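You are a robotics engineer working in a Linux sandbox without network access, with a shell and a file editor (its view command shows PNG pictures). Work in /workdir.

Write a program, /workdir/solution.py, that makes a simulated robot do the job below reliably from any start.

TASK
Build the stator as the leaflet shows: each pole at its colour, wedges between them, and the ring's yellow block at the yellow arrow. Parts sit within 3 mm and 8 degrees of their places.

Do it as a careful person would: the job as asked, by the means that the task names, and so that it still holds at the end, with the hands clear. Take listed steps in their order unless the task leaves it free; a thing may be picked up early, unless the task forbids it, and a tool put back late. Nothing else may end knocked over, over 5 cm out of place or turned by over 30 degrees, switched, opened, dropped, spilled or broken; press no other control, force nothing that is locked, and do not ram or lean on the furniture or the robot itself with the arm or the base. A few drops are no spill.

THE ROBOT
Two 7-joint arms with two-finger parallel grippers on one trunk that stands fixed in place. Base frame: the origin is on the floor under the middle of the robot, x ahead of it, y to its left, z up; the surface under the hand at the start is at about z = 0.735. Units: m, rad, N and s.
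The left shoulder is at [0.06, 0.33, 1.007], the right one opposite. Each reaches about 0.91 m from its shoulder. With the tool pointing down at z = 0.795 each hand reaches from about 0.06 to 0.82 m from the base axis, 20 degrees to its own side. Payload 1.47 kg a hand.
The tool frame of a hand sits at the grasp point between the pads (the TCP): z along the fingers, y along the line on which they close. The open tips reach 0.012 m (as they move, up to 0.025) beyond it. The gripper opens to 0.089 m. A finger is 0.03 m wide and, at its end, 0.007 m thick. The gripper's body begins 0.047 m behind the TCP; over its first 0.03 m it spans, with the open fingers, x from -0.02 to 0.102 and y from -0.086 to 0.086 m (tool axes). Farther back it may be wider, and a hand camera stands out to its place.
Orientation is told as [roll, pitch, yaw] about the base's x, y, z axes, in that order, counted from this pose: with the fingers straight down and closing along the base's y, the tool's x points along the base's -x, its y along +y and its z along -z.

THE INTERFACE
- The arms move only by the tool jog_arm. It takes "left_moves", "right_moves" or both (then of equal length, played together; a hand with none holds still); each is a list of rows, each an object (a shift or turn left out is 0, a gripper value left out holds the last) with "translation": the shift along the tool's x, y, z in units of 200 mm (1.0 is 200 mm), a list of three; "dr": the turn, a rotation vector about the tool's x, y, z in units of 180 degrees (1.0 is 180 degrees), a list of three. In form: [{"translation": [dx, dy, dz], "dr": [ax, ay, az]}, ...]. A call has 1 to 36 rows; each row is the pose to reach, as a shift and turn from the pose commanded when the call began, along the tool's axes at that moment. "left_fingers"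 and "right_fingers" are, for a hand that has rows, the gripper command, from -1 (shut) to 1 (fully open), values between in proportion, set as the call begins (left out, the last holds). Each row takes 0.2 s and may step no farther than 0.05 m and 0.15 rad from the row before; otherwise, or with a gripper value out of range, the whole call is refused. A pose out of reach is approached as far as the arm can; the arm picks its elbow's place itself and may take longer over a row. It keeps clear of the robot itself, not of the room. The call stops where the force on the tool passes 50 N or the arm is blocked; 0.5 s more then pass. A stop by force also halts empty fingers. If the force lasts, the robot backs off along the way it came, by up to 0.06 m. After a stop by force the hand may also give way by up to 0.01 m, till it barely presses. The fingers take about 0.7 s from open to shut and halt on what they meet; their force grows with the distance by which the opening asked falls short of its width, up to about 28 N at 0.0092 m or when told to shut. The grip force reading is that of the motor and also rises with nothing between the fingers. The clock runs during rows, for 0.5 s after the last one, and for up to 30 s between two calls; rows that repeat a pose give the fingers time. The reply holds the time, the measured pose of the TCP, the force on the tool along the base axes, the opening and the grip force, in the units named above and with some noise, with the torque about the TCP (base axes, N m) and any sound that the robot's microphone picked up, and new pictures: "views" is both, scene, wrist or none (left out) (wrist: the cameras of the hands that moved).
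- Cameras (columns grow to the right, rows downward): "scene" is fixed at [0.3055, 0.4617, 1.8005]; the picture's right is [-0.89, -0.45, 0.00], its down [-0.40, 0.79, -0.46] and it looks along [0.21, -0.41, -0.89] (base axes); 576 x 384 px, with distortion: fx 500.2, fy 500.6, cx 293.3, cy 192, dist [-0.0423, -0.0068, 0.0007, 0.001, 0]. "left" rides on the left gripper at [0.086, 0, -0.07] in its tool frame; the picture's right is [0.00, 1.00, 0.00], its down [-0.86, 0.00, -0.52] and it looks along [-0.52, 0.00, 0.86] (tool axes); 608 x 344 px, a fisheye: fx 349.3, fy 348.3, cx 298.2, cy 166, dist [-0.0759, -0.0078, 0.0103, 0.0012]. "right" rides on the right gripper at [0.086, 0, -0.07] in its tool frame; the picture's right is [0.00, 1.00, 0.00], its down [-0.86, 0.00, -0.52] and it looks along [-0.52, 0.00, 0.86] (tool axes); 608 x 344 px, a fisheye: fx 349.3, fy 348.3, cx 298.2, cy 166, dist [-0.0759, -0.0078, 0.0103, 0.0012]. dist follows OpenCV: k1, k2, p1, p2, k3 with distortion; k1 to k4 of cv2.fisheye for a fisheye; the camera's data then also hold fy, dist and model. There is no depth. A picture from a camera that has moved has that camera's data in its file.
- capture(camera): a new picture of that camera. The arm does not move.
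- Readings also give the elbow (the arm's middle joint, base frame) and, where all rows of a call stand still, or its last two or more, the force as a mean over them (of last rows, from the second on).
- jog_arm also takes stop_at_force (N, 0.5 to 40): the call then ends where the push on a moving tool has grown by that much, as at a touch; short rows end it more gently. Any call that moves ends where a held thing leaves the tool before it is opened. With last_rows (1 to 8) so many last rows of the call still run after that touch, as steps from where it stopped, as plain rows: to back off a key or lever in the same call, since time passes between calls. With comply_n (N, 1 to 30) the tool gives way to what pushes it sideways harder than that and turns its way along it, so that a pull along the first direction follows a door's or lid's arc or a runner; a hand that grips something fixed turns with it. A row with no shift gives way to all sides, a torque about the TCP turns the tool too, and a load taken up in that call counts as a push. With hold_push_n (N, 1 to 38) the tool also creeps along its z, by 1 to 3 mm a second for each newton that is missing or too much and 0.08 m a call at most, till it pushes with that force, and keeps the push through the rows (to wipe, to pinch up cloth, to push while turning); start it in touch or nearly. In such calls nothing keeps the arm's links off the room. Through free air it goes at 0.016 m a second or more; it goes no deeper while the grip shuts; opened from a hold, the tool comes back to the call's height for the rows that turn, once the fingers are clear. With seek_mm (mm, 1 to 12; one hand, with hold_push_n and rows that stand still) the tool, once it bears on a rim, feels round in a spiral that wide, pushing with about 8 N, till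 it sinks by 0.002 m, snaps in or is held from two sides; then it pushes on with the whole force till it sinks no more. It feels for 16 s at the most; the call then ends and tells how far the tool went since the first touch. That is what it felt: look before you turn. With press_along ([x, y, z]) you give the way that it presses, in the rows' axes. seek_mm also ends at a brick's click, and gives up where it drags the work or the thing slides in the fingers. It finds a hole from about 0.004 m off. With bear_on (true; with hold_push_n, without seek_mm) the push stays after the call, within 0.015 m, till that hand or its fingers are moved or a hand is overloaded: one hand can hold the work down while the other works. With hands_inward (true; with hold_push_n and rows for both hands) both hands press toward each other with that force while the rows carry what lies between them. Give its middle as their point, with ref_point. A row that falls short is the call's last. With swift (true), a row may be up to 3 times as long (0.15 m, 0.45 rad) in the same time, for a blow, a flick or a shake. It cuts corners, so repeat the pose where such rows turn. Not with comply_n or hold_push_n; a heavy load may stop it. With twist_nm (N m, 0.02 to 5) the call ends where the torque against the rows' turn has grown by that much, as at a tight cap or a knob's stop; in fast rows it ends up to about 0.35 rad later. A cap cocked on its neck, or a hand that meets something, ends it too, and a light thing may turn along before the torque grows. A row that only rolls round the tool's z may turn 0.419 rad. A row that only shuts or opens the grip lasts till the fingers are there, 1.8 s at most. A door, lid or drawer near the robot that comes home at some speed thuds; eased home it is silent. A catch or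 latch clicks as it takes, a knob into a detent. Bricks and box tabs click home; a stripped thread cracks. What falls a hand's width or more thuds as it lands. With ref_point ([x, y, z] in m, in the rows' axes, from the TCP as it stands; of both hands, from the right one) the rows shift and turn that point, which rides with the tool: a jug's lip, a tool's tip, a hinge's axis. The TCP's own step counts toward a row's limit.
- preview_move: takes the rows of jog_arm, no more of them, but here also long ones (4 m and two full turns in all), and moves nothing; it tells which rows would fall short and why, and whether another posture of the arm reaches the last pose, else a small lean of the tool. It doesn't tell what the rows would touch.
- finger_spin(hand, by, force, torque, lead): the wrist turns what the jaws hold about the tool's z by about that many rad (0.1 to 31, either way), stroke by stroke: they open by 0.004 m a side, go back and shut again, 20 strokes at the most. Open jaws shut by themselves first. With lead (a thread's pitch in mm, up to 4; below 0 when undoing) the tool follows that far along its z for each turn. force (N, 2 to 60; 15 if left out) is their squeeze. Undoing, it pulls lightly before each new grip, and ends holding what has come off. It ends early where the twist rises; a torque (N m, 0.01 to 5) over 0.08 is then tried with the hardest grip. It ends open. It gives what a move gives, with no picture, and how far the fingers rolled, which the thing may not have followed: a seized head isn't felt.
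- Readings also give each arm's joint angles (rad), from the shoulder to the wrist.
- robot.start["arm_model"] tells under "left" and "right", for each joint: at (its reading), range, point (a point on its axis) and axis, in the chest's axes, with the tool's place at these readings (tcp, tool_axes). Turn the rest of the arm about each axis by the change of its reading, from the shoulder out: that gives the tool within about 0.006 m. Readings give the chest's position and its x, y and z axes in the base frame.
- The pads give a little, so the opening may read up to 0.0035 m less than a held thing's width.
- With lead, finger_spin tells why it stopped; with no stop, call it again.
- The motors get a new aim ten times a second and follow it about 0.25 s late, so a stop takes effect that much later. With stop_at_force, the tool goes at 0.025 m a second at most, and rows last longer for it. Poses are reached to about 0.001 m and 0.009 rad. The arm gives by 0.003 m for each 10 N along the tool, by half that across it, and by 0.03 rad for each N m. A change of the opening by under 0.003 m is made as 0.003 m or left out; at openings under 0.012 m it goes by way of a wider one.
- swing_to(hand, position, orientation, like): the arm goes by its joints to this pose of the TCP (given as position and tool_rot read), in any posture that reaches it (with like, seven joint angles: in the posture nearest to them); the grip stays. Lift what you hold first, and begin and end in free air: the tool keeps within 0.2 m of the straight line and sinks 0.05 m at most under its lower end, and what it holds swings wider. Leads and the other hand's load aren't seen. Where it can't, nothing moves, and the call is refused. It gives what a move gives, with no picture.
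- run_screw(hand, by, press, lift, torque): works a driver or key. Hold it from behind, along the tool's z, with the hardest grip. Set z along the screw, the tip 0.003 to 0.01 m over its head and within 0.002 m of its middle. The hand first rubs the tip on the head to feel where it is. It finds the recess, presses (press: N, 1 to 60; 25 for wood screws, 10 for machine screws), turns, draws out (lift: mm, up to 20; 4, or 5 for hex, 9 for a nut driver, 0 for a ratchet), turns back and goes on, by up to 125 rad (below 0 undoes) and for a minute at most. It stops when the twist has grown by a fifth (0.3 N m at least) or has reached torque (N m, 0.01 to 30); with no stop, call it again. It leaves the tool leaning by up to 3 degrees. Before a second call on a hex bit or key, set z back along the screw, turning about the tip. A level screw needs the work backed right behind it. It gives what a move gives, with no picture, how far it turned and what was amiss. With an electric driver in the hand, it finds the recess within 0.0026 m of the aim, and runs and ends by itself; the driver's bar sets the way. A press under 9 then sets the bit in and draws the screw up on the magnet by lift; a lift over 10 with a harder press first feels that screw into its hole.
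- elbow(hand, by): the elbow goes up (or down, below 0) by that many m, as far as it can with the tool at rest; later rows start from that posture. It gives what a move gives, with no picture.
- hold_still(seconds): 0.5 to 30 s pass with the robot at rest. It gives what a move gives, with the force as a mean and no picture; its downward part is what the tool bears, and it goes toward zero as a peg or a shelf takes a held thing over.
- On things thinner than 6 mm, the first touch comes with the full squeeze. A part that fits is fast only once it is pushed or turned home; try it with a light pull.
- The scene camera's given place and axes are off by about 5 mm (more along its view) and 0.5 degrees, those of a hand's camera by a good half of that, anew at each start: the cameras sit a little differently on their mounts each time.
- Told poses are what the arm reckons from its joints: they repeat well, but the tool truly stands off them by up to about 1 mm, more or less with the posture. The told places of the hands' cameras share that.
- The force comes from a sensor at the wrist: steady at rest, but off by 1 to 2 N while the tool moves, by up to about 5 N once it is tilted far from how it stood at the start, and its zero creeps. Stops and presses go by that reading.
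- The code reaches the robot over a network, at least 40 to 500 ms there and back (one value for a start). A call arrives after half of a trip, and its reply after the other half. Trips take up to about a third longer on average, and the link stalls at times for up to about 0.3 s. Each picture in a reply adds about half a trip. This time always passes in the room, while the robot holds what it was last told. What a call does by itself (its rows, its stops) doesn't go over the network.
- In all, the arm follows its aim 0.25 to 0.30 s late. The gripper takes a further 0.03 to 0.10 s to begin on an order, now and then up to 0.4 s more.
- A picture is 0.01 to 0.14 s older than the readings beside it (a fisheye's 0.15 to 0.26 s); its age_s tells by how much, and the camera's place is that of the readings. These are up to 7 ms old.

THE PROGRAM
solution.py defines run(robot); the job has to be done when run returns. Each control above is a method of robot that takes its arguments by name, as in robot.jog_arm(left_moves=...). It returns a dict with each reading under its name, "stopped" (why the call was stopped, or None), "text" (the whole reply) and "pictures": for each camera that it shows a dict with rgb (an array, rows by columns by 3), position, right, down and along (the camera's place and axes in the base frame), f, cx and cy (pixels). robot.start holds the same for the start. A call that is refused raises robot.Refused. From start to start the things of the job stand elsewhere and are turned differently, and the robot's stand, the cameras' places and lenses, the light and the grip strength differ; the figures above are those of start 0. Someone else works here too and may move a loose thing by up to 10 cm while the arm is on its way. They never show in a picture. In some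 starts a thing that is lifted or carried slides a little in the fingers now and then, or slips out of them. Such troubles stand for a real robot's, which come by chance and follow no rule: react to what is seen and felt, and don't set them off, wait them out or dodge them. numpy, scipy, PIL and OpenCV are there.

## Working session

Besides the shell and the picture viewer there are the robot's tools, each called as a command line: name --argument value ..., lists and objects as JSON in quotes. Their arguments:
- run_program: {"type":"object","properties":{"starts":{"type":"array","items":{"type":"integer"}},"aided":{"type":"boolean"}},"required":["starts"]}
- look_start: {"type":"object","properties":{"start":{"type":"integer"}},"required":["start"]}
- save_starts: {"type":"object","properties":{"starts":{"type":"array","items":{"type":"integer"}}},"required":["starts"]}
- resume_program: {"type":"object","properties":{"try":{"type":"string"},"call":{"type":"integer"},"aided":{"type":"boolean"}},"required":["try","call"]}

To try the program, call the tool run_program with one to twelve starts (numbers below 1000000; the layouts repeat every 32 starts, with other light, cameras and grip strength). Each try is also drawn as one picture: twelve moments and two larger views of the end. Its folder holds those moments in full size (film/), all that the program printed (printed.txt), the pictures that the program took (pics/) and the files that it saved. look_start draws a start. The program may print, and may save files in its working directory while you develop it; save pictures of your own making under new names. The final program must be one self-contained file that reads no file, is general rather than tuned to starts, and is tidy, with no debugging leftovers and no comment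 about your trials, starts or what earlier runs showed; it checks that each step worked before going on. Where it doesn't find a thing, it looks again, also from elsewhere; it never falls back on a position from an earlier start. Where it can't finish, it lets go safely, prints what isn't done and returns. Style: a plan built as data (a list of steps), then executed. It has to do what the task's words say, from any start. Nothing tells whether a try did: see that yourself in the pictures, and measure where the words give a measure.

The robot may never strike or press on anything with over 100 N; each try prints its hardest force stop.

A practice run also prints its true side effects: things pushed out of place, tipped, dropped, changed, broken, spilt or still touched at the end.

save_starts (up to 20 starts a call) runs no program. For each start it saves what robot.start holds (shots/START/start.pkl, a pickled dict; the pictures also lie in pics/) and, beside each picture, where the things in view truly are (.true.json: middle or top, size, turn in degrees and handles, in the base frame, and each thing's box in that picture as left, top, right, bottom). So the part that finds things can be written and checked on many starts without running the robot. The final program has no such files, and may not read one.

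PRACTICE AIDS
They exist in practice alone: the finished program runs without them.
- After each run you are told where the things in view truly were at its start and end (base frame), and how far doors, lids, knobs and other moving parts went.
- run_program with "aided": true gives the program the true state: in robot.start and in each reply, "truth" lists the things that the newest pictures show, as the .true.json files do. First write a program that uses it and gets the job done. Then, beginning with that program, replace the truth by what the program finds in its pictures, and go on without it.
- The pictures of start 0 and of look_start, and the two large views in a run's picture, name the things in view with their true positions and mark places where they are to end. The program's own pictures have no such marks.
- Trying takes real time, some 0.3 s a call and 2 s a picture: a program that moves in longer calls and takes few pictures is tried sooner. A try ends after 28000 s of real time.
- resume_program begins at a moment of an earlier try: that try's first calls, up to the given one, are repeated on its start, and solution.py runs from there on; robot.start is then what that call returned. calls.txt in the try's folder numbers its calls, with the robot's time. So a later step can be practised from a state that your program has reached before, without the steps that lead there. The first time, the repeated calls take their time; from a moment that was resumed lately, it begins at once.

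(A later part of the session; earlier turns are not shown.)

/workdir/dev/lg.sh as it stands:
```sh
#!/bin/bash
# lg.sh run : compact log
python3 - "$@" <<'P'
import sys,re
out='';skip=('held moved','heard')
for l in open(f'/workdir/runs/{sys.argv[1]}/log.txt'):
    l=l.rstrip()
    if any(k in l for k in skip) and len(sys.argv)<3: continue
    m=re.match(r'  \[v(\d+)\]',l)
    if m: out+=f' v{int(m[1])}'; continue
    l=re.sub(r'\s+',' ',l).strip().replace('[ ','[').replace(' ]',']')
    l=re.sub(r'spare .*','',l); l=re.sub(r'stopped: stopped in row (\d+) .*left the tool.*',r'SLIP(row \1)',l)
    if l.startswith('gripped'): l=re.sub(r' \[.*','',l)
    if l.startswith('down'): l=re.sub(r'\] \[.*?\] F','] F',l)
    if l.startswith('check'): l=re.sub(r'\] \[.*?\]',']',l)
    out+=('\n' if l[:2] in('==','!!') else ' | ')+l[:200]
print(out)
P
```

run_program --starts '[289,290,291,292,293,294,300,304,306,311,317,318]'

```text
start 289: the program ran to its end; ended at 449 s after 239 calls; force stops 0; side effects: none; picture: runs/022_start289/film.png
truly, at the start (base frame, m): red wound pole middle [0.568, 0.165, 0.784], turned -90.0 degrees; green slot wedge middle [0.537, -0.15, 0.78], turned -90.0 degrees; white wound pole middle [0.642, 0.244, 0.784], turned 137.0 degrees; green slot wedge middle [0.537, -0.212, 0.78], turned -90.0 degrees; blue wound pole middle [0.565, 0.24, 0.784], turned 90.0 degrees; green slot wedge middle [0.537, -0.274, 0.78], turned -90.0 degrees; red wound pole middle [0.728, 0.166, 0.784], turned -136.0 degrees; green slot wedge middle [0.602, -0.15, 0.78], turned -90.0 degrees; white wound pole middle [0.747, 0.242, 0.784], turned 0.0 degrees; green slot wedge middle [0.602, -0.212, 0.78], turned -90.0 degrees; blue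 wound pole middle [0.647, 0.175, 0.784], turned -119.0 degrees; green slot wedge middle [0.602, -0.274, 0.78], turned -90.0 degrees; connection ring middle [0.722, -0.215, 0.767], turned -90.0 degrees; stator yoke middle [0.652, 0.0, 0.775], turned -90.0 degrees; stator kit board middle [0.652, 0.0, 0.757], turned -90.0 degrees
truly, at the end (base frame, m): red wound pole middle [0.694, 0.024, 0.796], turned -60.0 degrees; green slot wedge middle [0.628, 0.042, 0.792], turned 30.0 degrees; white wound pole middle [0.652, -0.048, 0.796], turned -180.0 degrees; green slot wedge middle [0.603, 0.0, 0.792], turned 90.0 degrees; blue wound pole middle [0.61, 0.024, 0.796], turned 60.0 degrees; green slot wedge middle [0.627, -0.043, 0.792], turned 151.0 degrees; red wound pole middle [0.61, -0.024, 0.796], turned 120.0 degrees; green slot wedge middle [0.678, 0.043, 0.792], turned -30.0 degrees; white wound pole middle [0.652, 0.049, 0.796], turned 1.0 degrees; green slot wedge middle [0.702, 0.0, 0.792], turned -91.0 degrees; blue wound pole middle [0.694, -0.024, 0.796], turned -121.0 degrees; green slot wedge middle [0.677, -0.043, 0.792], turned -151.0 degrees; connection ring middle [0.652, 0.001, 0.835], turned -89.0 degrees
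The stator is built.

start 290: the program ran to its end; ended at 466 s after 249 calls; force stops 0; side effects: none; picture: runs/022_start290/film.png
truly, at the start (base frame, m): red wound pole middle [0.518, 0.115, 0.784], turned -90.0 degrees; green slot wedge middle [0.487, -0.2, 0.78], turned -90.0 degrees; white wound pole middle [0.616, 0.207, 0.784], turned 71.0 degrees; green slot wedge middle [0.487, -0.262, 0.78], turned -90.0 degrees; blue wound pole middle [0.515, 0.19, 0.784], turned 90.0 degrees; green slot wedge middle [0.487, -0.324, 0.78], turned -90.0 degrees; red wound pole middle [0.698, 0.115, 0.784], turned -90.0 degrees; green slot wedge middle [0.552, -0.2, 0.78], turned -90.0 degrees; white wound pole middle [0.697, 0.192, 0.784], turned 0.0 degrees; green slot wedge middle [0.552, -0.262, 0.78], turned -90.0 degrees; blue wound pole middle [0.605, 0.115, 0.784], turned 90.0 degrees; green slot wedge middle [0.552, -0.324, 0.78], turned -90.0 degrees; connection ring middle [0.672, -0.265, 0.767], turned -90.0 degrees; stator yoke middle [0.602, -0.05, 0.775], turned -90.0 degrees; stator kit board middle [0.602, -0.05, 0.757], turned -90.0 degrees
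truly, at the end (base frame, m): red wound pole middle [0.56, -0.074, 0.796], turned 120.0 degrees; green slot wedge middle [0.627, -0.007, 0.792], turned -30.0 degrees; white wound pole middle [0.602, -0.098, 0.796], turned -180.0 degrees; green slot wedge middle [0.553, -0.05, 0.792], turned 89.0 degrees; blue wound pole middle [0.644, -0.074, 0.796], turned -120.0 degrees; green slot wedge middle [0.577, -0.006, 0.792], turned 30.0 degrees; red wound pole middle [0.644, -0.026, 0.796], turned -59.0 degrees; green slot wedge middle [0.578, -0.092, 0.792], turned 150.0 degrees; white wound pole middle [0.602, -0.001, 0.796], turned 0.0 degrees; green slot wedge middle [0.652, -0.05, 0.792], turned -90.0 degrees; blue wound pole middle [0.56, -0.025, 0.796], turned 60.0 degrees; green slot wedge middle [0.627, -0.093, 0.792], turned -149.0 degrees; connection ring middle [0.602, -0.05, 0.835], turned -90.0 degrees
seat wedge 2: the wedge slipped out of the fingers
seat ring 1: the ring slipped out of the fingers
The stator is built.

start 291: the program ran to its end; ended at 404 s after 226 calls; force stops 0; side effects: none; picture: runs/022_start291/film.png
truly, at the start (base frame, m): red wound pole middle [0.518, 0.115, 0.784], turned -90.0 degrees; green slot wedge middle [0.487, -0.2, 0.78], turned -90.0 degrees; white wound pole middle [0.607, 0.192, 0.784], turned 0.0 degrees; green slot wedge middle [0.487, -0.262, 0.78], turned -90.0 degrees; blue wound pole middle [0.501, 0.178, 0.784], turned 14.0 degrees; green slot wedge middle [0.487, -0.324, 0.78], turned -90.0 degrees; red wound pole middle [0.687, 0.122, 0.784], turned -18.0 degrees; green slot wedge middle [0.552, -0.2, 0.78], turned -90.0 degrees; white wound pole middle [0.697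, 0.192, 0.784], turned 0.0 degrees; green slot wedge middle [0.552, -0.262, 0.78], turned -90.0 degrees; blue wound pole middle [0.622, 0.129, 0.784], turned -107.0 degrees; green slot wedge middle [0.552, -0.324, 0.78], turned -90.0 degrees; connection ring middle [0.672, -0.265, 0.767], turned -90.0 degrees; stator yoke middle [0.602, -0.05, 0.775], turned -90.0 degrees; stator kit board middle [0.602, -0.05, 0.757], turned -90.0 degrees
truly, at the end (base frame, m): red wound pole middle [0.56, -0.074, 0.796], turned 120.0 degrees; green slot wedge middle [0.651, -0.05, 0.792], turned -90.0 degrees; white wound pole middle [0.602, -0.099, 0.796], turned 180.0 degrees; green slot wedge middle [0.577, -0.006, 0.792], turned 30.0 degrees; blue wound pole middle [0.56, -0.026, 0.796], turned 60.0 degrees; green slot wedge middle [0.578, -0.092, 0.792], turned 150.0 degrees; red wound pole middle [0.644, -0.026, 0.796], turned -60.0 degrees; green slot wedge middle [0.626, -0.007, 0.792], turned -29.0 degrees; white wound pole middle [0.602, -0.001, 0.796], turned 0.0 degrees; green slot wedge middle [0.627, -0.093, 0.792], turned -151.0 degrees; blue wound pole middle [0.644, -0.074, 0.796], turned -120.0 degrees; green slot wedge middle [0.553, -0.05, 0.792], turned 90.0 degrees; connection ring middle [0.602, -0.049, 0.835], turned -90.0 degrees
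The stator is built.

start 292: the program ran to its end; ended at 412 s after 232 calls; force stops 0; side effects: none; picture: runs/022_start292/film.png
truly, at the start (base frame, m): red wound pole middle [0.568, 0.115, 0.784], turned -90.0 degrees; green slot wedge middle [0.537, -0.2, 0.78], turned -90.0 degrees; white wound pole middle [0.657, 0.192, 0.784], turned 0.0 degrees; green slot wedge middle [0.537, -0.262, 0.78], turned -90.0 degrees; blue wound pole middle [0.565, 0.19, 0.784], turned 90.0 degrees; green slot wedge middle [0.537, -0.324, 0.78], turned -90.0 degrees; red wound pole middle [0.748, 0.115, 0.784], turned -90.0 degrees; green slot wedge middle [0.602, -0.2, 0.78], turned -90.0 degrees; white wound pole middle [0.738, 0.2, 0.784], turned 75.0 degrees; green slot wedge middle [0.602, -0.262, 0.78], turned -90.0 degrees; blue wound pole middle [0.675, 0.117, 0.784], turned 162.0 degrees; green slot wedge middle [0.602, -0.324, 0.78], turned -90.0 degrees; connection ring middle [0.722, -0.265, 0.767], turned -90.0 degrees
truly, at the end (base frame, m): red wound pole middle [0.61, -0.074, 0.796], turned 121.0 degrees; green slot wedge middle [0.627, -0.007, 0.792], turned 29.0 degrees; white wound pole middle [0.652, -0.098, 0.796], turned -180.0 degrees; green slot wedge middle [0.676, -0.007, 0.792], turned -29.0 degrees; blue wound pole middle [0.61, -0.026, 0.796], turned 60.0 degrees; green slot wedge middle [0.602, -0.05, 0.792], turned 90.0 degrees; red wound pole middle [0.694, -0.026, 0.796], turned -60.0 degrees; green slot wedge middle [0.702, -0.05, 0.792], turned -91.0 degrees; white wound pole middle [0.652, -0.001, 0.796], turned 0.0 degrees; green slot wedge middle [0.676, -0.092, 0.792], turned -150.0 degrees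; blue wound pole middle [0.694, -0.074, 0.796], turned -119.0 degrees; green slot wedge middle [0.627, -0.093, 0.792], turned 151.0 degrees; connection ring middle [0.652, -0.049, 0.835], turned -90.0 degrees
The stator is built.

start 293: the program ran to its end; ended at 539 s after 281 calls; force stops 0; side effects: none; picture: runs/022_start293/film.png
truly, at the start (base frame, m): red wound pole middle [0.518, 0.065, 0.784], turned -90.0 degrees; green slot wedge middle [0.487, -0.25, 0.78], turned -90.0 degrees; white wound pole middle [0.607, 0.142, 0.784], turned 0.0 degrees; green slot wedge middle [0.487, -0.312, 0.78], turned -90.0 degrees; blue wound pole middle [0.529, 0.147, 0.784], turned 117.0 degrees; green slot wedge middle [0.487, -0.374, 0.78], turned -90.0 degrees; red wound pole middle [0.694, 0.075, 0.784], turned -100.0 degrees; green slot wedge middle [0.552, -0.25, 0.78], turned -90.0 degrees; white wound pole middle [0.697, 0.142, 0.784], turned 0.0 degrees; green slot wedge middle [0.552, -0.312, 0.78], turned -90.0 degrees; blue wound pole middle [0.605, 0.065, 0.784], turned 90.0 degrees; green slot wedge middle [0.552, -0.374, 0.78], turned -90.0 degrees; connection ring middle [0.672, -0.315, 0.767], turned -90.0 degrees; stator yoke middle [0.602, -0.1, 0.775], turned -90.0 degrees; stator kit board middle [0.602, -0.1, 0.757], turned -90.0 degrees
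truly, at the end (base frame, m): red wound pole middle [0.562, -0.123, 0.796], turned 121.0 degrees; green slot wedge middle [0.629, -0.055, 0.792], turned -30.0 degrees; white wound pole middle [0.604, -0.147, 0.796], turned -180.0 degrees; green slot wedge middle [0.58, -0.056, 0.792], turned 30.0 degrees; blue wound pole middle [0.646, -0.122, 0.797], turned -120.0 degrees; green slot wedge middle [0.554, -0.098, 0.792], turned 90.0 degrees; red wound pole middle [0.646, -0.074, 0.796], turned -60.0 degrees; green slot wedge middle [0.629, -0.141, 0.792], turned -150.0 degrees; white wound pole middle [0.604, -0.051, 0.796], turned 1.0 degrees; green slot wedge middle [0.654, -0.099, 0.792], turned -90.0 degrees; blue wound pole middle [0.562, -0.074, 0.796], turned 60.0 degrees; green slot wedge middle [0.579, -0.141, 0.792], turned 150.0 degrees; connection ring middle [0.605, -0.098, 0.835], turned -90.0 degrees
seat ring 1: the right hand didn't get there (out of reach)
seat ring 1: the ring slipped out of the fingers
The stator is built.

start 294: the program ran to its end; ended at 431 s after 234 calls; force stops 0; side effects: none; picture: runs/022_start294/film.png
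truly, at the start (base frame, m): red wound pole middle [0.618, 0.065, 0.784], turned -90.0 degrees; green slot wedge middle [0.587, -0.25, 0.78], turned -90.0 degrees; white wound pole middle [0.707, 0.142, 0.784], turned 0.0 degrees; green slot wedge middle [0.587, -0.312, 0.78], turned -90.0 degrees; blue wound pole middle [0.626, 0.122, 0.784], turned -168.0 degrees; green slot wedge middle [0.587, -0.374, 0.78], turned -90.0 degrees; red wound pole middle [0.808, 0.052, 0.784], turned 137.0 degrees; green slot wedge middle [0.652, -0.25, 0.78], turned -90.0 degrees; white wound pole middle [0.797, 0.142, 0.784], turned 0.0 degrees; green slot wedge middle [0.652, -0.312, 0.78], turned -90.0 degrees; blue wound pole middle [0.723, 0.061, 0.784], turned -167.0 degrees; green slot wedge middle [0.652, -0.374, 0.78], turned -90.0 degrees; connection ring middle [0.772, -0.315, 0.767], turned -90.0 degrees
truly, at the end (base frame, m): red wound pole middle [0.744, -0.076, 0.796], turned -60.0 degrees; green slot wedge middle [0.726, -0.143, 0.792], turned -150.0 degrees; white wound pole middle [0.702, -0.148, 0.796], turned -180.0 degrees; green slot wedge middle [0.677, -0.143, 0.792], turned 150.0 degrees; blue wound pole middle [0.661, -0.076, 0.796], turned 60.0 degrees; green slot wedge middle [0.677, -0.057, 0.792], turned 30.0 degrees; red wound pole middle [0.66, -0.124, 0.796], turned 120.0 degrees; green slot wedge middle [0.752, -0.1, 0.792], turned -90.0 degrees; white wound pole middle [0.702, -0.051, 0.796], turned 0.0 degrees; green slot wedge middle [0.652, -0.1, 0.792], turned 90.0 degrees; blue wound pole middle [0.744, -0.124, 0.796], turned -120.0 degrees; green slot wedge middle [0.727, -0.057, 0.792], turned -28.0 degrees; connection ring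 middle [0.703, -0.1, 0.835], turned -90.0 degrees
The stator is built.

start 300: the program ran to its end; ended at 420 s after 226 calls; force stops 0; side effects: none; picture: runs/022_start300/film.png
truly, at the start (base frame, m): red wound pole middle [0.518, 0.165, 0.784], turned -90.0 degrees; green slot wedge middle [0.487, -0.15, 0.78], turned -90.0 degrees; white wound pole middle [0.607, 0.242, 0.784], turned 0.0 degrees; green slot wedge middle [0.487, -0.212, 0.78], turned -90.0 degrees; blue wound pole middle [0.515, 0.24, 0.784], turned 90.0 degrees; green slot wedge middle [0.487, -0.274, 0.78], turned -90.0 degrees; red wound pole middle [0.698, 0.165, 0.784], turned -90.0 degrees; green slot wedge middle [0.552, -0.15, 0.78], turned -90.0 degrees; white wound pole middle [0.703, 0.248, 0.784], turned 50.0 degrees; green slot wedge middle [0.552, -0.212, 0.78], turned -90.0 degrees; blue wound pole middle [0.605, 0.165, 0.784], turned 90.0 degrees; green slot wedge middle [0.552, -0.274, 0.78], turned -90.0 degrees; connection ring middle [0.672, -0.215, 0.767], turned -90.0 degrees; stator yoke middle [0.602, 0.0, 0.775], turned -90.0 degrees; stator kit board middle [0.602, 0.0, 0.757], turned -90.0 degrees
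truly, at the end (base frame, m): red wound pole middle [0.643, 0.025, 0.796], turned -61.0 degrees; green slot wedge middle [0.552, 0.0, 0.792], turned 90.0 degrees; white wound pole middle [0.602, -0.048, 0.796], turned -180.0 degrees; green slot wedge middle [0.577, 0.043, 0.792], turned 30.0 degrees; blue wound pole middle [0.644, -0.024, 0.796], turned -120.0 degrees; green slot wedge middle [0.626, 0.043, 0.792], turned -32.0 degrees; red wound pole middle [0.56, -0.024, 0.796], turned 120.0 degrees; green slot wedge middle [0.651, 0.001, 0.792], turned -91.0 degrees; white wound pole middle [0.602, 0.049, 0.796], turned 0.0 degrees; green slot wedge middle [0.627, -0.042, 0.792], turned -150.0 degrees; blue wound pole middle [0.56, 0.024, 0.796], turned 60.0 degrees; green slot wedge middle [0.577, -0.042, 0.792], turned 149.0 degrees; connection ring middle [0.603, 0.001, 0.835], turned -90.0 degrees
The stator is built.

start 304: the program ran to its end; ended at 509 s after 239 calls; force stops 0; side effects: none; picture: runs/022_start304/film.png
truly, at the start (base frame, m): red wound pole middle [0.618, 0.115, 0.784], turned -90.0 degrees; green slot wedge middle [0.587, -0.2, 0.78], turned -90.0 degrees; white wound pole middle [0.707, 0.192, 0.784], turned 0.0 degrees; green slot wedge middle [0.587, -0.262, 0.78], turned -90.0 degrees; blue wound pole middle [0.615, 0.19, 0.784], turned 90.0 degrees; green slot wedge middle [0.587, -0.324, 0.78], turned -90.0 degrees; red wound pole middle [0.798, 0.115, 0.784], turned -90.0 degrees; green slot wedge middle [0.652, -0.2, 0.78], turned -90.0 degrees; white wound pole middle [0.782, 0.199, 0.784], turned -179.0 degrees; green slot wedge middle [0.652, -0.262, 0.78], turned -90.0 degrees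; blue wound pole middle [0.705, 0.115, 0.784], turned 90.0 degrees; green slot wedge middle [0.652, -0.324, 0.78], turned -90.0 degrees; connection ring middle [0.772, -0.265, 0.767], turned -90.0 degrees; stator yoke middle [0.702, -0.05, 0.775], turned -90.0 degrees; stator kit board middle [0.702, -0.05, 0.757], turned -90.0 degrees
truly, at the end (base frame, m): red wound pole middle [0.66, -0.074, 0.796], turned 120.0 degrees; green slot wedge middle [0.727, -0.007, 0.792], turned -30.0 degrees; white wound pole middle [0.702, -0.001, 0.796], turned 0.0 degrees; green slot wedge middle [0.677, -0.092, 0.792], turned 150.0 degrees; blue wound pole middle [0.744, -0.074, 0.796], turned -120.0 degrees; green slot wedge middle [0.652, -0.05, 0.792], turned 90.0 degrees; red wound pole middle [0.744, -0.026, 0.796], turned -60.0 degrees; green slot wedge middle [0.752, -0.05, 0.792], turned -90.0 degrees; white wound pole middle [0.702, -0.099, 0.796], turned -180.0 degrees; green slot wedge middle [0.727, -0.093, 0.792], turned -150.0 degrees; blue wound pole middle [0.66, -0.026, 0.796], turned 60.0 degrees; green slot wedge middle [0.677, -0.007, 0.792], turned 30.0 degrees; connection ring middle [0.702, -0.05, 0.835], turned -90.0 degrees
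The stator is built.

start 306: the program ran to its end; ended at 469 s after 255 calls; force stops 0; side effects: none; picture: runs/022_start306/film.png
truly, at the start (base frame, m): red wound pole middle [0.618, 0.115, 0.784], turned -90.0 degrees; green slot wedge middle [0.587, -0.2, 0.78], turned -90.0 degrees; white wound pole middle [0.707, 0.192, 0.784], turned 0.0 degrees; green slot wedge middle [0.587, -0.262, 0.78], turned -90.0 degrees; blue wound pole middle [0.615, 0.19, 0.784], turned 90.0 degrees; green slot wedge middle [0.587, -0.324, 0.78], turned -90.0 degrees; red wound pole middle [0.803, 0.098, 0.784], turned 152.0 degrees; green slot wedge middle [0.652, -0.2, 0.78], turned -90.0 degrees; white wound pole middle [0.813, 0.186, 0.784], turned 68.0 degrees; green slot wedge middle [0.652, -0.262, 0.78], turned -90.0 degrees; blue wound pole middle [0.721, 0.102, 0.784], turned -170.0 degrees; green slot wedge middle [0.652, -0.324, 0.78], turned -90.0 degrees; connection ring middle [0.772, -0.265, 0.767], turned -90.0 degrees
truly, at the end (base frame, m): red wound pole middle [0.744, -0.026, 0.796], turned -60.0 degrees; green slot wedge middle [0.727, -0.006, 0.792], turned -30.0 degrees; white wound pole middle [0.702, -0.098, 0.796], turned 180.0 degrees; green slot wedge middle [0.727, -0.092, 0.792], turned -150.0 degrees; blue wound pole middle [0.66, -0.026, 0.796], turned 60.0 degrees; green slot wedge middle [0.653, -0.05, 0.792], turned 90.0 degrees; red wound pole middle [0.661, -0.074, 0.796], turned 120.0 degrees; green slot wedge middle [0.752, -0.05, 0.792], turned -89.0 degrees; white wound pole middle [0.702, -0.001, 0.796], turned 0.0 degrees; green slot wedge middle [0.677, -0.093, 0.792], turned 150.0 degrees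; blue wound pole middle [0.744, -0.074, 0.796], turned -120.0 degrees; green slot wedge middle [0.677, -0.007, 0.792], turned 30.0 degrees; connection ring middle [0.702, -0.05, 0.835], turned -90.0 degrees
seat wedge 6: the wedge slipped out of the fingers
seat ring 1: the ring slipped out of the fingers
The stator is built.

start 311: the program ran to its end; ended at 436 s after 241 calls; force stops 0; side effects: none; picture: runs/022_start311/film.png
truly, at the start (base frame, m): red wound pole middle [0.568, 0.065, 0.784], turned -90.0 degrees; green slot wedge middle [0.537, -0.25, 0.78], turned -90.0 degrees; white wound pole middle [0.674, 0.134, 0.784], turned -73.0 degrees; green slot wedge middle [0.537, -0.312, 0.78], turned -90.0 degrees; blue wound pole middle [0.565, 0.14, 0.784], turned 90.0 degrees; green slot wedge middle [0.537, -0.374, 0.78], turned -90.0 degrees; red wound pole middle [0.748, 0.065, 0.784], turned -90.0 degrees; green slot wedge middle [0.602, -0.25, 0.78], turned -90.0 degrees; white wound pole middle [0.747, 0.142, 0.784], turned 0.0 degrees; green slot wedge middle [0.602, -0.312, 0.78], turned -90.0 degrees; blue wound pole middle [0.655, 0.065, 0.784], turned 90.0 degrees; green slot wedge middle [0.602, -0.374, 0.78], turned -90.0 degrees; connection ring middle [0.722, -0.315, 0.767], turned -90.0 degrees; stator yoke middle [0.652, -0.1, 0.775], turned -90.0 degrees; stator kit board middle [0.652, -0.1, 0.757], turned -90.0 degrees
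truly, at the end (base frame, m): red wound pole middle [0.61, -0.124, 0.796], turned 120.0 degrees; green slot wedge middle [0.677, -0.057, 0.792], turned -30.0 degrees; white wound pole middle [0.652, -0.148, 0.796], turned -180.0 degrees; green slot wedge middle [0.602, -0.1, 0.792], turned 90.0 degrees; blue wound pole middle [0.694, -0.124, 0.796], turned -120.0 degrees; green slot wedge middle [0.627, -0.057, 0.792], turned 30.0 degrees; red wound pole middle [0.694, -0.076, 0.796], turned -60.0 degrees; green slot wedge middle [0.702, -0.1, 0.792], turned -90.0 degrees; white wound pole middle [0.652, -0.051, 0.796], turned 0.0 degrees; green slot wedge middle [0.676, -0.142, 0.792], turned -149.0 degrees; blue wound pole middle [0.61, -0.076, 0.796], turned 60.0 degrees; green slot wedge middle [0.627, -0.143, 0.792], turned 150.0 degrees; connection ring middle [0.653, -0.1, 0.835], turned -90.0 degrees
The stator is built.

start 317: the program ran to its end; ended at 395 s after 213 calls; force stops 0; side effects: none; picture: runs/022_start317/film.png
truly, at the start (base frame, m): red wound pole middle [0.618, 0.115, 0.784], turned -90.0 degrees; green slot wedge middle [0.587, -0.2, 0.78], turned -90.0 degrees; white wound pole middle [0.707, 0.192, 0.784], turned 0.0 degrees; green slot wedge middle [0.587, -0.262, 0.78], turned -90.0 degrees; blue wound pole middle [0.615, 0.19, 0.784], turned 90.0 degrees; green slot wedge middle [0.587, -0.324, 0.78], turned -90.0 degrees; red wound pole middle [0.808, 0.104, 0.784], turned 176.0 degrees; green slot wedge middle [0.652, -0.2, 0.78], turned -90.0 degrees; white wound pole middle [0.804, 0.178, 0.784], turned -164.0 degrees; green slot wedge middle [0.652, -0.262, 0.78], turned -90.0 degrees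; blue wound pole middle [0.722, 0.101, 0.784], turned -169.0 degrees; green slot wedge middle [0.652, -0.324, 0.78], turned -90.0 degrees; connection ring middle [0.772, -0.265, 0.767], turned -90.0 degrees
truly, at the end (base frame, m): red wound pole middle [0.744, -0.026, 0.796], turned -60.0 degrees; green slot wedge middle [0.727, -0.007, 0.792], turned -30.0 degrees; white wound pole middle [0.702, -0.001, 0.796], turned 0.0 degrees; green slot wedge middle [0.678, -0.093, 0.792], turned 150.0 degrees; blue wound pole middle [0.66, -0.026, 0.796], turned 60.0 degrees; green slot wedge middle [0.652, -0.049, 0.792], turned 90.0 degrees; red wound pole middle [0.661, -0.074, 0.796], turned 120.0 degrees; green slot wedge middle [0.752, -0.05, 0.792], turned -90.0 degrees; white wound pole middle [0.702, -0.098, 0.796], turned 180.0 degrees; green slot wedge middle [0.728, -0.093, 0.792], turned -150.0 degrees; blue wound pole middle [0.744, -0.074, 0.796], turned -120.0 degrees; green slot wedge middle [0.677, -0.006, 0.792], turned 29.0 degrees; connection ring middle [0.703, -0.05, 0.835], turned -90.0 degrees
The stator is built.

start 318: the program ran to its end; ended at 514 s after 248 calls; force stops 0; side effects: none; picture: runs/022_start318/film.png
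truly, at the start (base frame, m): red wound pole middle [0.6, 0.101, 0.784], turned 24.0 degrees; green slot wedge middle [0.587, -0.2, 0.78], turned -90.0 degrees; white wound pole middle [0.707, 0.192, 0.784], turned 0.0 degrees; green slot wedge middle [0.587, -0.262, 0.78], turned -90.0 degrees; blue wound pole middle [0.615, 0.19, 0.784], turned 90.0 degrees; green slot wedge middle [0.587, -0.324, 0.78], turned -90.0 degrees; red wound pole middle [0.798, 0.115, 0.784], turned -90.0 degrees; green slot wedge middle [0.652, -0.2, 0.78], turned -90.0 degrees; white wound pole middle [0.797, 0.192, 0.784], turned 0.0 degrees; green slot wedge middle [0.652, -0.262, 0.78], turned -90.0 degrees; blue wound pole middle [0.705, 0.115, 0.784], turned 90.0 degrees; green slot wedge middle [0.652, -0.324, 0.78], turned -90.0 degrees; connection ring middle [0.772, -0.265, 0.767], turned -90.0 degrees
truly, at the end (base frame, m): red wound pole middle [0.66, -0.074, 0.796], turned 119.0 degrees; green slot wedge middle [0.727, -0.007, 0.792], turned -30.0 degrees; white wound pole middle [0.702, -0.098, 0.796], turned -180.0 degrees; green slot wedge middle [0.728, -0.093, 0.792], turned -151.0 degrees; blue wound pole middle [0.744, -0.074, 0.796], turned -120.0 degrees; green slot wedge middle [0.677, -0.007, 0.792], turned 32.0 degrees; red wound pole middle [0.744, -0.026, 0.796], turned -60.0 degrees; green slot wedge middle [0.752, -0.05, 0.792], turned -90.0 degrees; white wound pole middle [0.702, -0.001, 0.796], turned 0.0 degrees; green slot wedge middle [0.677, -0.093, 0.792], turned 149.0 degrees; blue wound pole middle [0.66, -0.026, 0.796], turned 59.0 degrees; green slot wedge middle [0.652, -0.05, 0.792], turned 89.0 degrees; connection ring middle [0.704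, -0.049, 0.835], turned -90.0 degrees
The stator is built.
```

```bash
cd /workdir && ls runs | tail -20 && cat dev/lg2.sh && wc -l src/*.py && ls runs/022_start293
```

```text
020_start224
020_start226
021_start232
021_start235
021_start238
021_start241
021_start244
021_start247
022_start289
022_start290
022_start291
022_start292
022_start293
022_start294
022_start300
022_start304
022_start306
022_start311
022_start317
022_start318
#!/bin/bash
# lg2.sh run from count : short log lines
/workdir/dev/lg.sh $1 | sed -E 's/ \| stock [12] lost \[\] new \[\] missing \[\] [0-9.]+//g; s/ \| planning took [0-9.]+//g; s/missing \[\] //g; s/lost \[\] //g; s/([0-9]\.[0-9])[0-9]/\1/g; s/stopped in row/ST/g' | tail -n +$2 | head -$3 | cut -c1-${4:-420}
   30 src/00_head.py
  160 src/10_geometry.py
  306 src/20_kit.py
  163 src/30_view.py
  236 src/40_find.py
  212 src/50_hand.py
  204 src/60_route.py
  372 src/70_work.py
 1683 total
calls.txt
film
film.png
log.txt
pics
printed.txt
solution.py
v001_left.pkl
v002_left.pkl
v003_left.pkl
v004_left.pkl
v005_left.pkl
v006_right.pkl
v007_right.pkl
v008_right.pkl
v009_right.pkl
v010_right.pkl
v011_right.pkl
v012_right.pkl
v013_right.pkl
v014_right.pkl
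v015_right.pkl
v016_right.pkl
v017_right.pkl
v018_right.pkl
v019_left.pkl
v020_left.pkl
v021_left.pkl
v022_left.pkl
v023_left.pkl
v024_left.pkl
v025_left.pkl
v026_left.pkl
v027_left.pkl
v028_left.pkl
v029_left.pkl
v030_left.pkl
v031_left.pkl
v032_left.pkl
v033_left.pkl
v034_left.pkl
v035_right.pkl
v036_right.pkl
v037_right.pkl
v038_right.pkl
v039_right.pkl
v040_right.pkl
v041_right.pkl
v042_right.pkl
v043_right.pkl
v044_right.pkl
v045_right.pkl
v046_right.pkl
v047_right.pkl
v048_right.pkl
v049_right.pkl
v050_right.pkl
v051_right.pkl
v052_right.pkl
v053_right.pkl
v054_right.pkl
v055_right.pkl
v056_right.pkl
v057_right.pkl
v058_right.pkl
v059_right.pkl
v060_right.pkl
v061_right.pkl
v062_right.pkl
v063_right.pkl
```

```bash
cd /workdir && cat src/70_work.py
```

```text
# ---------------------------------------------------------------- working

AS_GRIPPED = np.array([0.4 * MM, 0.4 * MM, 0.2 * MM, 0.004, 0.004, 0.008])  # how freely a part may move in a fit
SLID = np.array([3 * MM, 0.6 * MM, 3 * MM, 0.012, 0.06, 0.012])
IN_SEAT = np.array([1 * MM, 1 * MM, 3 * MM, 0.02, 0.02, 0.03])
MOVES = 8  # picks in a row for one step
SIGHTS = 6  # close looks in a row for one pick
FAINT = 0.3  # the merit that will do for a part that is known to be there
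NUDGES = [(0.0, 0.0), (0.0, 0.0), (0.0, 0.7), (0.0, -0.7), (0.8, 0.0), (-0.8, 0.0)]  # mm, for each try at a seat
LOOKOUTS = [(0.62, 0.05), (0.5, 0.3), (0.5, -0.15), (0.75, 0.25), (0.35, 0.1)]  # for the left hand; mirrored for the right
OVERVIEWS = [(-0.03, 0.19, 0.0), (-0.03, -0.19, 0.0)]  # in the yoke's frame
STATIONS = [(0.0, 0.0, 0.0), *((x, y, 0.0) for y in (-0.14, -0.36, 0.14, 0.36) for x in (-0.15, 0.08))]


class Builder:
    """The robot's two hands and what it knows of the kit."""

    def __init__(self, robot):
        self.yoke = None
        self.parts = []  # all known parts that are not in the fingers
        self.hands = [Hand(robot, side, self.parts) for side in ("left", "right")]  # the one at work comes first

    @property
    def hand(self):
        return self.hands[0]

    def others(self, part):
        return [other for other in self.parts if other is not part]

    def blockers(self, part):
        return [(YOKE, self.yoke), *(other.body for other in self.others(part))]

    def loose(self):
        return [part for part in self.parts if part.seat is None]

    def switch_to(self, hand):
        """Give the room over the board to this hand."""
        if hand is not self.hand:
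            self.hand.park()
            self.hands.reverse()
        if not hand.calibrated:
            self.calibrate()

    # ---- keeping track

    def search_yoke(self):
        self.hands[1].park()
        for _ in range(2):
            for x, y in LOOKOUTS:
                yoke = find_yoke(self.hand.look_at(np.array([x, y * self.hand.outward, BOARD_Z]), 0.4))
                if yoke is not None:
                    self.yoke = yoke
                    return self.calibrate()
            self.hand.park()
            self.hands.reverse()
        raise Setback("the yoke isn't to be seen")

    def calibrate(self):
        """Measure the working hand's camera, and with it the yoke."""
        hand, views, yokes = self.hand, [], []
        for turn in (-1.0, 0.0, 1.0, 0.5, -0.5):
            view = hand.look_at(self.yoke[:3, 3] + 0.03 * UP, 0.22, turn)
            yoke = find_yoke(view, [part.body for part in self.parts])
            if yoke is not None:
                views.append(view)
                yokes.append(yoke)
            if len(views) == 3:
                hand.camera, self.yoke = calibrate(views, yokes, hand.camera)
                hand.calibrated = True
                return
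        raise Setback(f"the {hand.side} camera doesn't get a good view of the yoke")

    def yoke_in(self, view, load=()):
        """The yoke's pose as this view shows it."""
        blockers = [*load, *(part.body for part in self.parts)]
        return fit([view], YOKE, self.yoke, YOKE_PLAY, blockers, raised(self.yoke, YOKE_RIM))

    def take_stock(self, views, aimed_at=None):
        """Update the loose parts from a view or a pair: refine those shown, forget those gone, add missing ones."""
        for part in self.loose():
            if part is aimed_at or (len(views) > 1 or part.upright) and well_seen(views, part, self.blockers(part)):
                before = part.corners
                merit, part.pose = refine(views, part.kind, [part.pose], self.blockers(part))
                if part is aimed_at or merit < SURE: LOG("  sight" if part is aimed_at else "  weak", merit)
                if merit < (LIKELY if len(views) > 1 or abs(part.corners - before).max() < 3 * MM else SURE):
                    self.parts.remove(part)
        Search(views, self.yoke, self.parts).run()

    def missing(self):
        return [kind for kind in KINDS if count(self.parts, kind) < len(kind.seats)]

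    def hand_for(self, spot):
        """The working hand, after a change of hands if the spot is too far for it."""
        if norm((spot - self.hand.shoulder)[:2]) > max(0.72, norm((spot - self.hands[1].shoulder)[:2])):
            self.switch_to(self.hands[1])
        return self.hand

    def inspect(self, spot, aimed_at=None):
        self.take_stock(self.hand.look_twice(np.array([*spot[:2], BOARD_Z])), aimed_at)

    def survey(self):
        """Look over the board, then closely at what may be a missing part, then everywhere, till all are found."""
        views = []
        for spot in place(self.yoke, OVERVIEWS):
            if self.missing():
                views.append(self.hand_for(spot).look_at(spot, 0.33))
                self.take_stock(views[-1:])
        leads = [spot for view in views for spot in Search([view], self.yoke, self.parts).leads()]
        for spot in [*leads, *place(self.yoke, STATIONS)]:
            if self.missing():
                self.hand_for(spot)
                self.inspect(spot)

    # ---- picking up and setting down

    def sight(self, move):
        """Bring the hand over the part and see where it is now."""
        hand, part, tool = move.hand, move.part, move.part.pose @ move.grip.tool
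        self.switch_to(hand)
        standing = part.upright and move.grip.seating
        if standing:
            hand.swing(tool)
            self.take_stock([hand.look(move.opening)], part)
        if not standing or part not in self.parts:
            self.inspect(part.middle, part)
        if part not in self.parts:
            self.survey()

    def choose(self, kind):
        """The next move for a kind of part, planned after a close look from the hand that is to make it."""
        if not count(self.loose(), kind):
            self.survey()
        sighted = None
        for _ in range(SIGHTS):
            move = next_move(self.hands, self.yoke, self.parts, kind, sighted)
            if move is None:
                self.parts[:] = [part for part in self.parts if part.kind is not kind or part.seat is not None]
                break
            if move.part is sighted and move.hand is self.hand:
                return move
            self.sight(move)
            sighted = move.part
        raise Setback(f"no {kind.name} is to be seen and reached")

    def approach(self, move):
        """Bring the fingers down to the part by feel."""
        hand, tool, opening = move.hand, move.part.pose @ move.grip.tool, move.opening
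        hand.visited.append(tool)
        if abs(hand.opening - opening) > 1.5 * MM:
            hand.set_fingers(opening)
        if norm(turn_of(inv(hand.aim) @ tool)) > 0.3:
            hand.swing(tool)
        hand.carry(backed_off(tool, 0.04))
        hand.feel([tool] if move.grip.seating else [backed_off(tool, 0.04), tool], 4.0)
        if not hand.is_at(tool, 3 * MM, 0.05):
            raise Setback(f"the fingers met something on their way to the {move.part.kind.name}")

    def pick(self, move):
        hand, part, grip = move.hand, move.part, move.grip
        self.approach(move)
        hand.set_fingers(0.0)
        LOG("  gripped", hand.opening * 1000, grip.width * 1000, hand.force)
        if not (0.85 if grip.seating else 0.5) * grip.width < hand.opening < grip.width + 3.5 * MM:
            raise Setback(f"the fingers missed the {part.kind.name}")
        self.parts.remove(part)
        held = inv(hand.pose) @ part.pose
        askew = held @ grip.tool
        hand.load, hand.held = part, frame((0.0, -askew[1, 3], 0.0), turn_of(askew) * (-1, 0, -1)) @ held

    def measure(self, view, rolls=()):
        """Take from a view how the part sits in the fingers. False if it doesn't show that."""
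        hand, shape = self.hand, self.hand.load.kind.shape
        pose = hand.pose @ hand.held
        pads = hand.pose @ frame((0.0, 0.0, tip_reach(hand.opening) - 5 * MM))
        fits = [(0.0, fit([view], shape, pose, AS_GRIPPED, (), pads))]
        for slide, swing in product((0.0, 4 * MM, 8 * MM), (0.0, -0.15, 0.15)):
            guess = raised(pads @ frame(turn=(0.0, swing, 0.0)) @ inv(pads) @ pose, -slide)
            fits.append((0.08 + 0.5 * abs(swing), fit([view], shape, guess, SLID, (), pads, WIDE[1:])))
        fits += [(0.08, fit([view], shape, pose @ yawed(roll), FREE, (), pads, WIDE)) for roll in rolls]
        handicaps, poses = zip(*fits)
        merit, pose = best_fit([view], hand.load.kind, poses, (), handicaps)
        LOG("  in hand", merit)
        if merit > FAINT:
            hand.held = inv(hand.pose) @ pose
        return merit > FAINT

    def let_go(self):
        """Open a little and rise; the part is taken to stay as it was held."""
        hand = self.hand
        part, hand.load = hand.load, None
        part.pose = hand.pose @ hand.held
        self.parts.append(part)
        hand.set_fingers(hand.opening + 2 * RELEASE_GAP)
        hand.move(backed_off(hand.aim, 0.02), 0.01)
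        hand.rise()
        return part

    def set_down(self, target):
        """Set the held part down on the board with the target's tilt, whichever way it has rolled in the fingers."""
        hand = self.hand
        hand.carry(target @ inv(hand.held), around=self.yoke[:3, 3])
        seen = self.measure(hand.look(), rolls=np.radians(range(-45, 46, 15)))
        tool = hand.aim
        if tilt_of(target) < 0.1:
            upright = Rotation.align_vectors([UP], [(tool @ hand.held)[:3, 2]])[0].as_rotvec()
            tool = frame(tool[:3, 3], upright) @ frame(-tool[:3, 3]) @ tool
        tool = raised(tool, self.yoke[2, 3] - hand.lowest(tool))
        hand.feel([raised(tool, 10 * MM)], 4.0)
        hand.feel([raised(tool, -3 * MM if seen else -15 * MM)], 1.5)
        LOG("  set down", (hand.pose - tool)[:3, 3] / MM, hand.force)
        part = self.let_go()
        if not part.upright:  # it may have rolled over
            self.parts.remove(part)
            self.inspect(part.middle)

    # ---- seating

    def insert(self, seat):
        """Lower the held part into its seat by feel; where it lands on an edge, look and try again."""
        hand, kind = self.hand, self.hand.load.kind
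        hand.carry(self.yoke @ kind.seats[seat] @ inv(hand.held), around=self.yoke[:3, 3])
        for nudge in NUDGES:
            view = hand.look()
            if not self.measure(view):
                raise Setback(f"the {kind.name} doesn't sit in the fingers as it should")
            goal = self.yoke_in(view, [(kind.shape, hand.pose @ hand.held)]) @ kind.seats[seat]
            way = [goal @ frame(np.array([outward + nudge[0], nudge[1], up]) * MM) @ inv(hand.held)
                   for outward, up in kind.way_in]
            hand.feel([raised(way[0], max(0.0, hand.aim[2, 3] - way[0][2, 3])), *way], 5.0)
            rel = inv(goal) @ hand.pose @ hand.held
            LOG("  down", rel[:3, 3] / MM, turn_of(rel) * 1000, "F", goal[:3, :3].T @ hand.force, bool(hand.reply["stopped"]), "spare", hand.reach(hand.pose)[0] * 1000, hand.joints)
            height = (inv(goal) @ hand.pose @ hand.held)[2, 3]
            if height < kind.release + 2.5 * MM:
                return self.let_go()
            hand.move(raised(hand.aim, max(height, kind.way_in[0][1] * MM) - height + 4 * MM), 0.01)
        raise Setback(f"the {kind.name} doesn't go in")

    def is_home(self, part, seat, down=False):
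        """Look whether the part sits in its seat; down tells that it has been felt to be at the seat's height."""
        view, kind, blockers = self.hand.look(), part.kind, self.blockers(part)
        goal = self.yoke_in(view) @ kind.seats[seat]
        heights = ticks(0.0, 0.0 if down else max(16 * MM, part.pose[2, 3] - goal[2, 3] + 8 * MM), 4 * MM)
        play = IN_SEAT * (1, 1, 0.1 if down else 1, 1, 1, 1)
        fits = [fit([view], kind.shape, raised(goal, height), play, blockers) for height in heights]
        merit, pose = best_fit([view], kind, fits, blockers, 0.08 * (heights > 0.0))
        LOG("  check", (inv(goal) @ pose)[:3, 3] / MM, turn_of(inv(goal) @ pose) * 1000, merit)
        if merit < FAINT:
            self.parts.remove(part)
            raise Setback(f"the {kind.name} isn't in its seat")
        offset = inv(goal) @ pose
        part.pose = self.yoke @ kind.seats[seat] @ offset
        miss = (place(offset, kind.shape.middle) - kind.shape.middle) * (1, 1, 1.0 if kind is WEDGE else 0.6)
        return norm(miss) < 2.3 * MM and norm(turn_of(offset)) < 0.1

    def press(self, part):
        """Push a wedge down with the shut fingers. True if they get to where its top is when it is home."""
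        hand, hover, opening = self.hand, self.hand.aim, self.hand.opening
        hand.set_fingers(0.0)
        top, home = place(part.pose, (1 * MM, 0.0, BLOCK_TOP)), self.yoke[2, 3] + YOKE_FLOOR + BLOCK_TOP
        tips = place(hand.aim, finger_points(0.0))
        tool = shifted(hand.aim, top - tips[tips[:, 2] < tips[:, 2].min() + 0.3 * MM].mean(0))
        hand.carry(tool)
        hand.feel([raised(tool, home - top[2] - 4 * MM)], 20.0)
        down = hand.lowest(hand.pose) < home + 1.8 * MM
        LOG("  pressed", (hand.lowest(hand.pose) - home) / MM, hand.force)
        hand.carry(hover)
        hand.set_fingers(opening)
        return down

    def confirm(self, part, seat):
        """See that the part has gone home; a wedge that stands high is pushed."""
        if not (self.is_home(part, seat) or part.kind is WEDGE and self.is_home(part, seat, self.press(part))):
            raise Setback(f"the {part.kind.name} hasn't gone home")
        part.seat = seat

    def settle(self, part):
        """Take a closer look at a loose part that seems to have fallen into a seat of its own."""
        kind, grips = part.kind, [grip for grip in part.kind.grips if grip.seating]
        for seat, twin in product(free_seats(self.parts, kind), kind.twins):
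            goal = self.yoke @ kind.seats[seat]
            offset = inv(goal) @ part.pose @ twin
            if norm(offset[:2, 3]) < 8 * MM and offset[2, 3] < 0.045 and norm(turn_of(offset)) < 0.25:
                costs = strain(self.hands, kind.shape, grips, goal[None])[0]
                hand, grip = np.unravel_index(costs.argmin(), costs.shape)
                part.pose = goal @ offset
                self.switch_to(self.hands[hand])
                self.hand.swing(goal @ grips[grip].tool)
                self.hand.carry(self.hand.above(goal @ grips[grip].tool))
                self.hand.set_fingers(grips[grip].width + 2 * RELEASE_GAP)
                with suppress(Setback):
                    self.confirm(part, seat)
                return

    def fill(self, kind, number):
        """See to it that so many parts of a kind are seated."""
        for _ in range(MOVES):
            if len(kind.seats) - len(free_seats(self.parts, kind)) >= number:
                return
            move = self.choose(kind)
            LOG("==", move.part.kind.name, move.hand.side, move.seat, round(move.cost, 1), "lean", np.degrees(np.pi - tilt_of(move.part.pose @ move.grip.tool)), move.part.middle * 1000, "tilt", np.degrees(tilt_of(move.part.pose)), "gripcost", move.grip.cost, "gap", (move.opening - move.grip.width) * 500, "->", move.target[:3, 3] * 1000, round(np.degrees(tilt_of(move.target))))
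            self.pick(move)
            if move.seat is None:
                self.set_down(move.target)
            else:
                self.confirm(self.insert(move.seat), move.seat)
        raise Setback(f"the {kind.name} keeps being set down elsewhere")

    # ---- after a setback, and at the end

    def empty_hand(self):
        """Take a part that is still held back to where it came from, and get the hand clear."""
        hand = self.hand
        with suppress(Setback):
            if hand.load:
                hand.carry(hand.visited[-1])
        with suppress(Setback):
            if hand.load:
                hand.feel([raised(hand.aim, hand.visited[-1][2, 3] - hand.aim[2, 3] - 2 * MM)], 2.0)
                self.let_go()
        if hand.opening < 5 * MM or hand.reply[f"{hand.side}_gripper_force"] > 10.0:
            hand.set_fingers(hand.opening + 2 * RELEASE_GAP)
        hand.rise()

    def recover(self):
        """Look at what has happened where the hand was, and find all parts again."""
        spot = self.hand.pose[:3, 3]
        self.empty_hand()
        if self.yoke is not None and self.hand.calibrated:
            self.hand_for(spot)
            self.inspect(spot)
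            self.survey()
            for part in self.loose():
                self.settle(part)

    def withdraw(self):
        self.empty_hand()
        self.hand.set_fingers(FULL_OPENING)
        self.hand.park()


# ---------------------------------------------------------------- the plan

TRIES = 10
PLAN = [
    ("find the yoke", Builder.search_yoke),
    ("find the parts", Builder.survey),
    *((f"seat {kind.name} {number}", partial(Builder.fill, kind=kind, number=number))
      for kind in KINDS for number in range(1, len(kind.seats) + 1)),
]


def carry_out(builder, words, action):
    """Do one step, looking again after each setback. True if it worked."""
    for attempt in range(TRIES):
        try:
            if attempt:
                builder.recover()
            action(builder)
            return True
        except (Setback, builder.hand.robot.Refused) as setback:
            print(f"{words}: {setback}")
            LOG("!!", f"{words}: {setback}", builder.hand.pose[:3, 3] * 1000, builder.hand.reply["clock"])
    return False


def run(robot):
    builder = Builder(robot)
    left = list(PLAN)
    while left and carry_out(builder, *left[0]):
        left.pop(0)
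    builder.withdraw()
    print("Not done: " + ", ".join(words for words, _ in left) if left else "The stator is built.")
```

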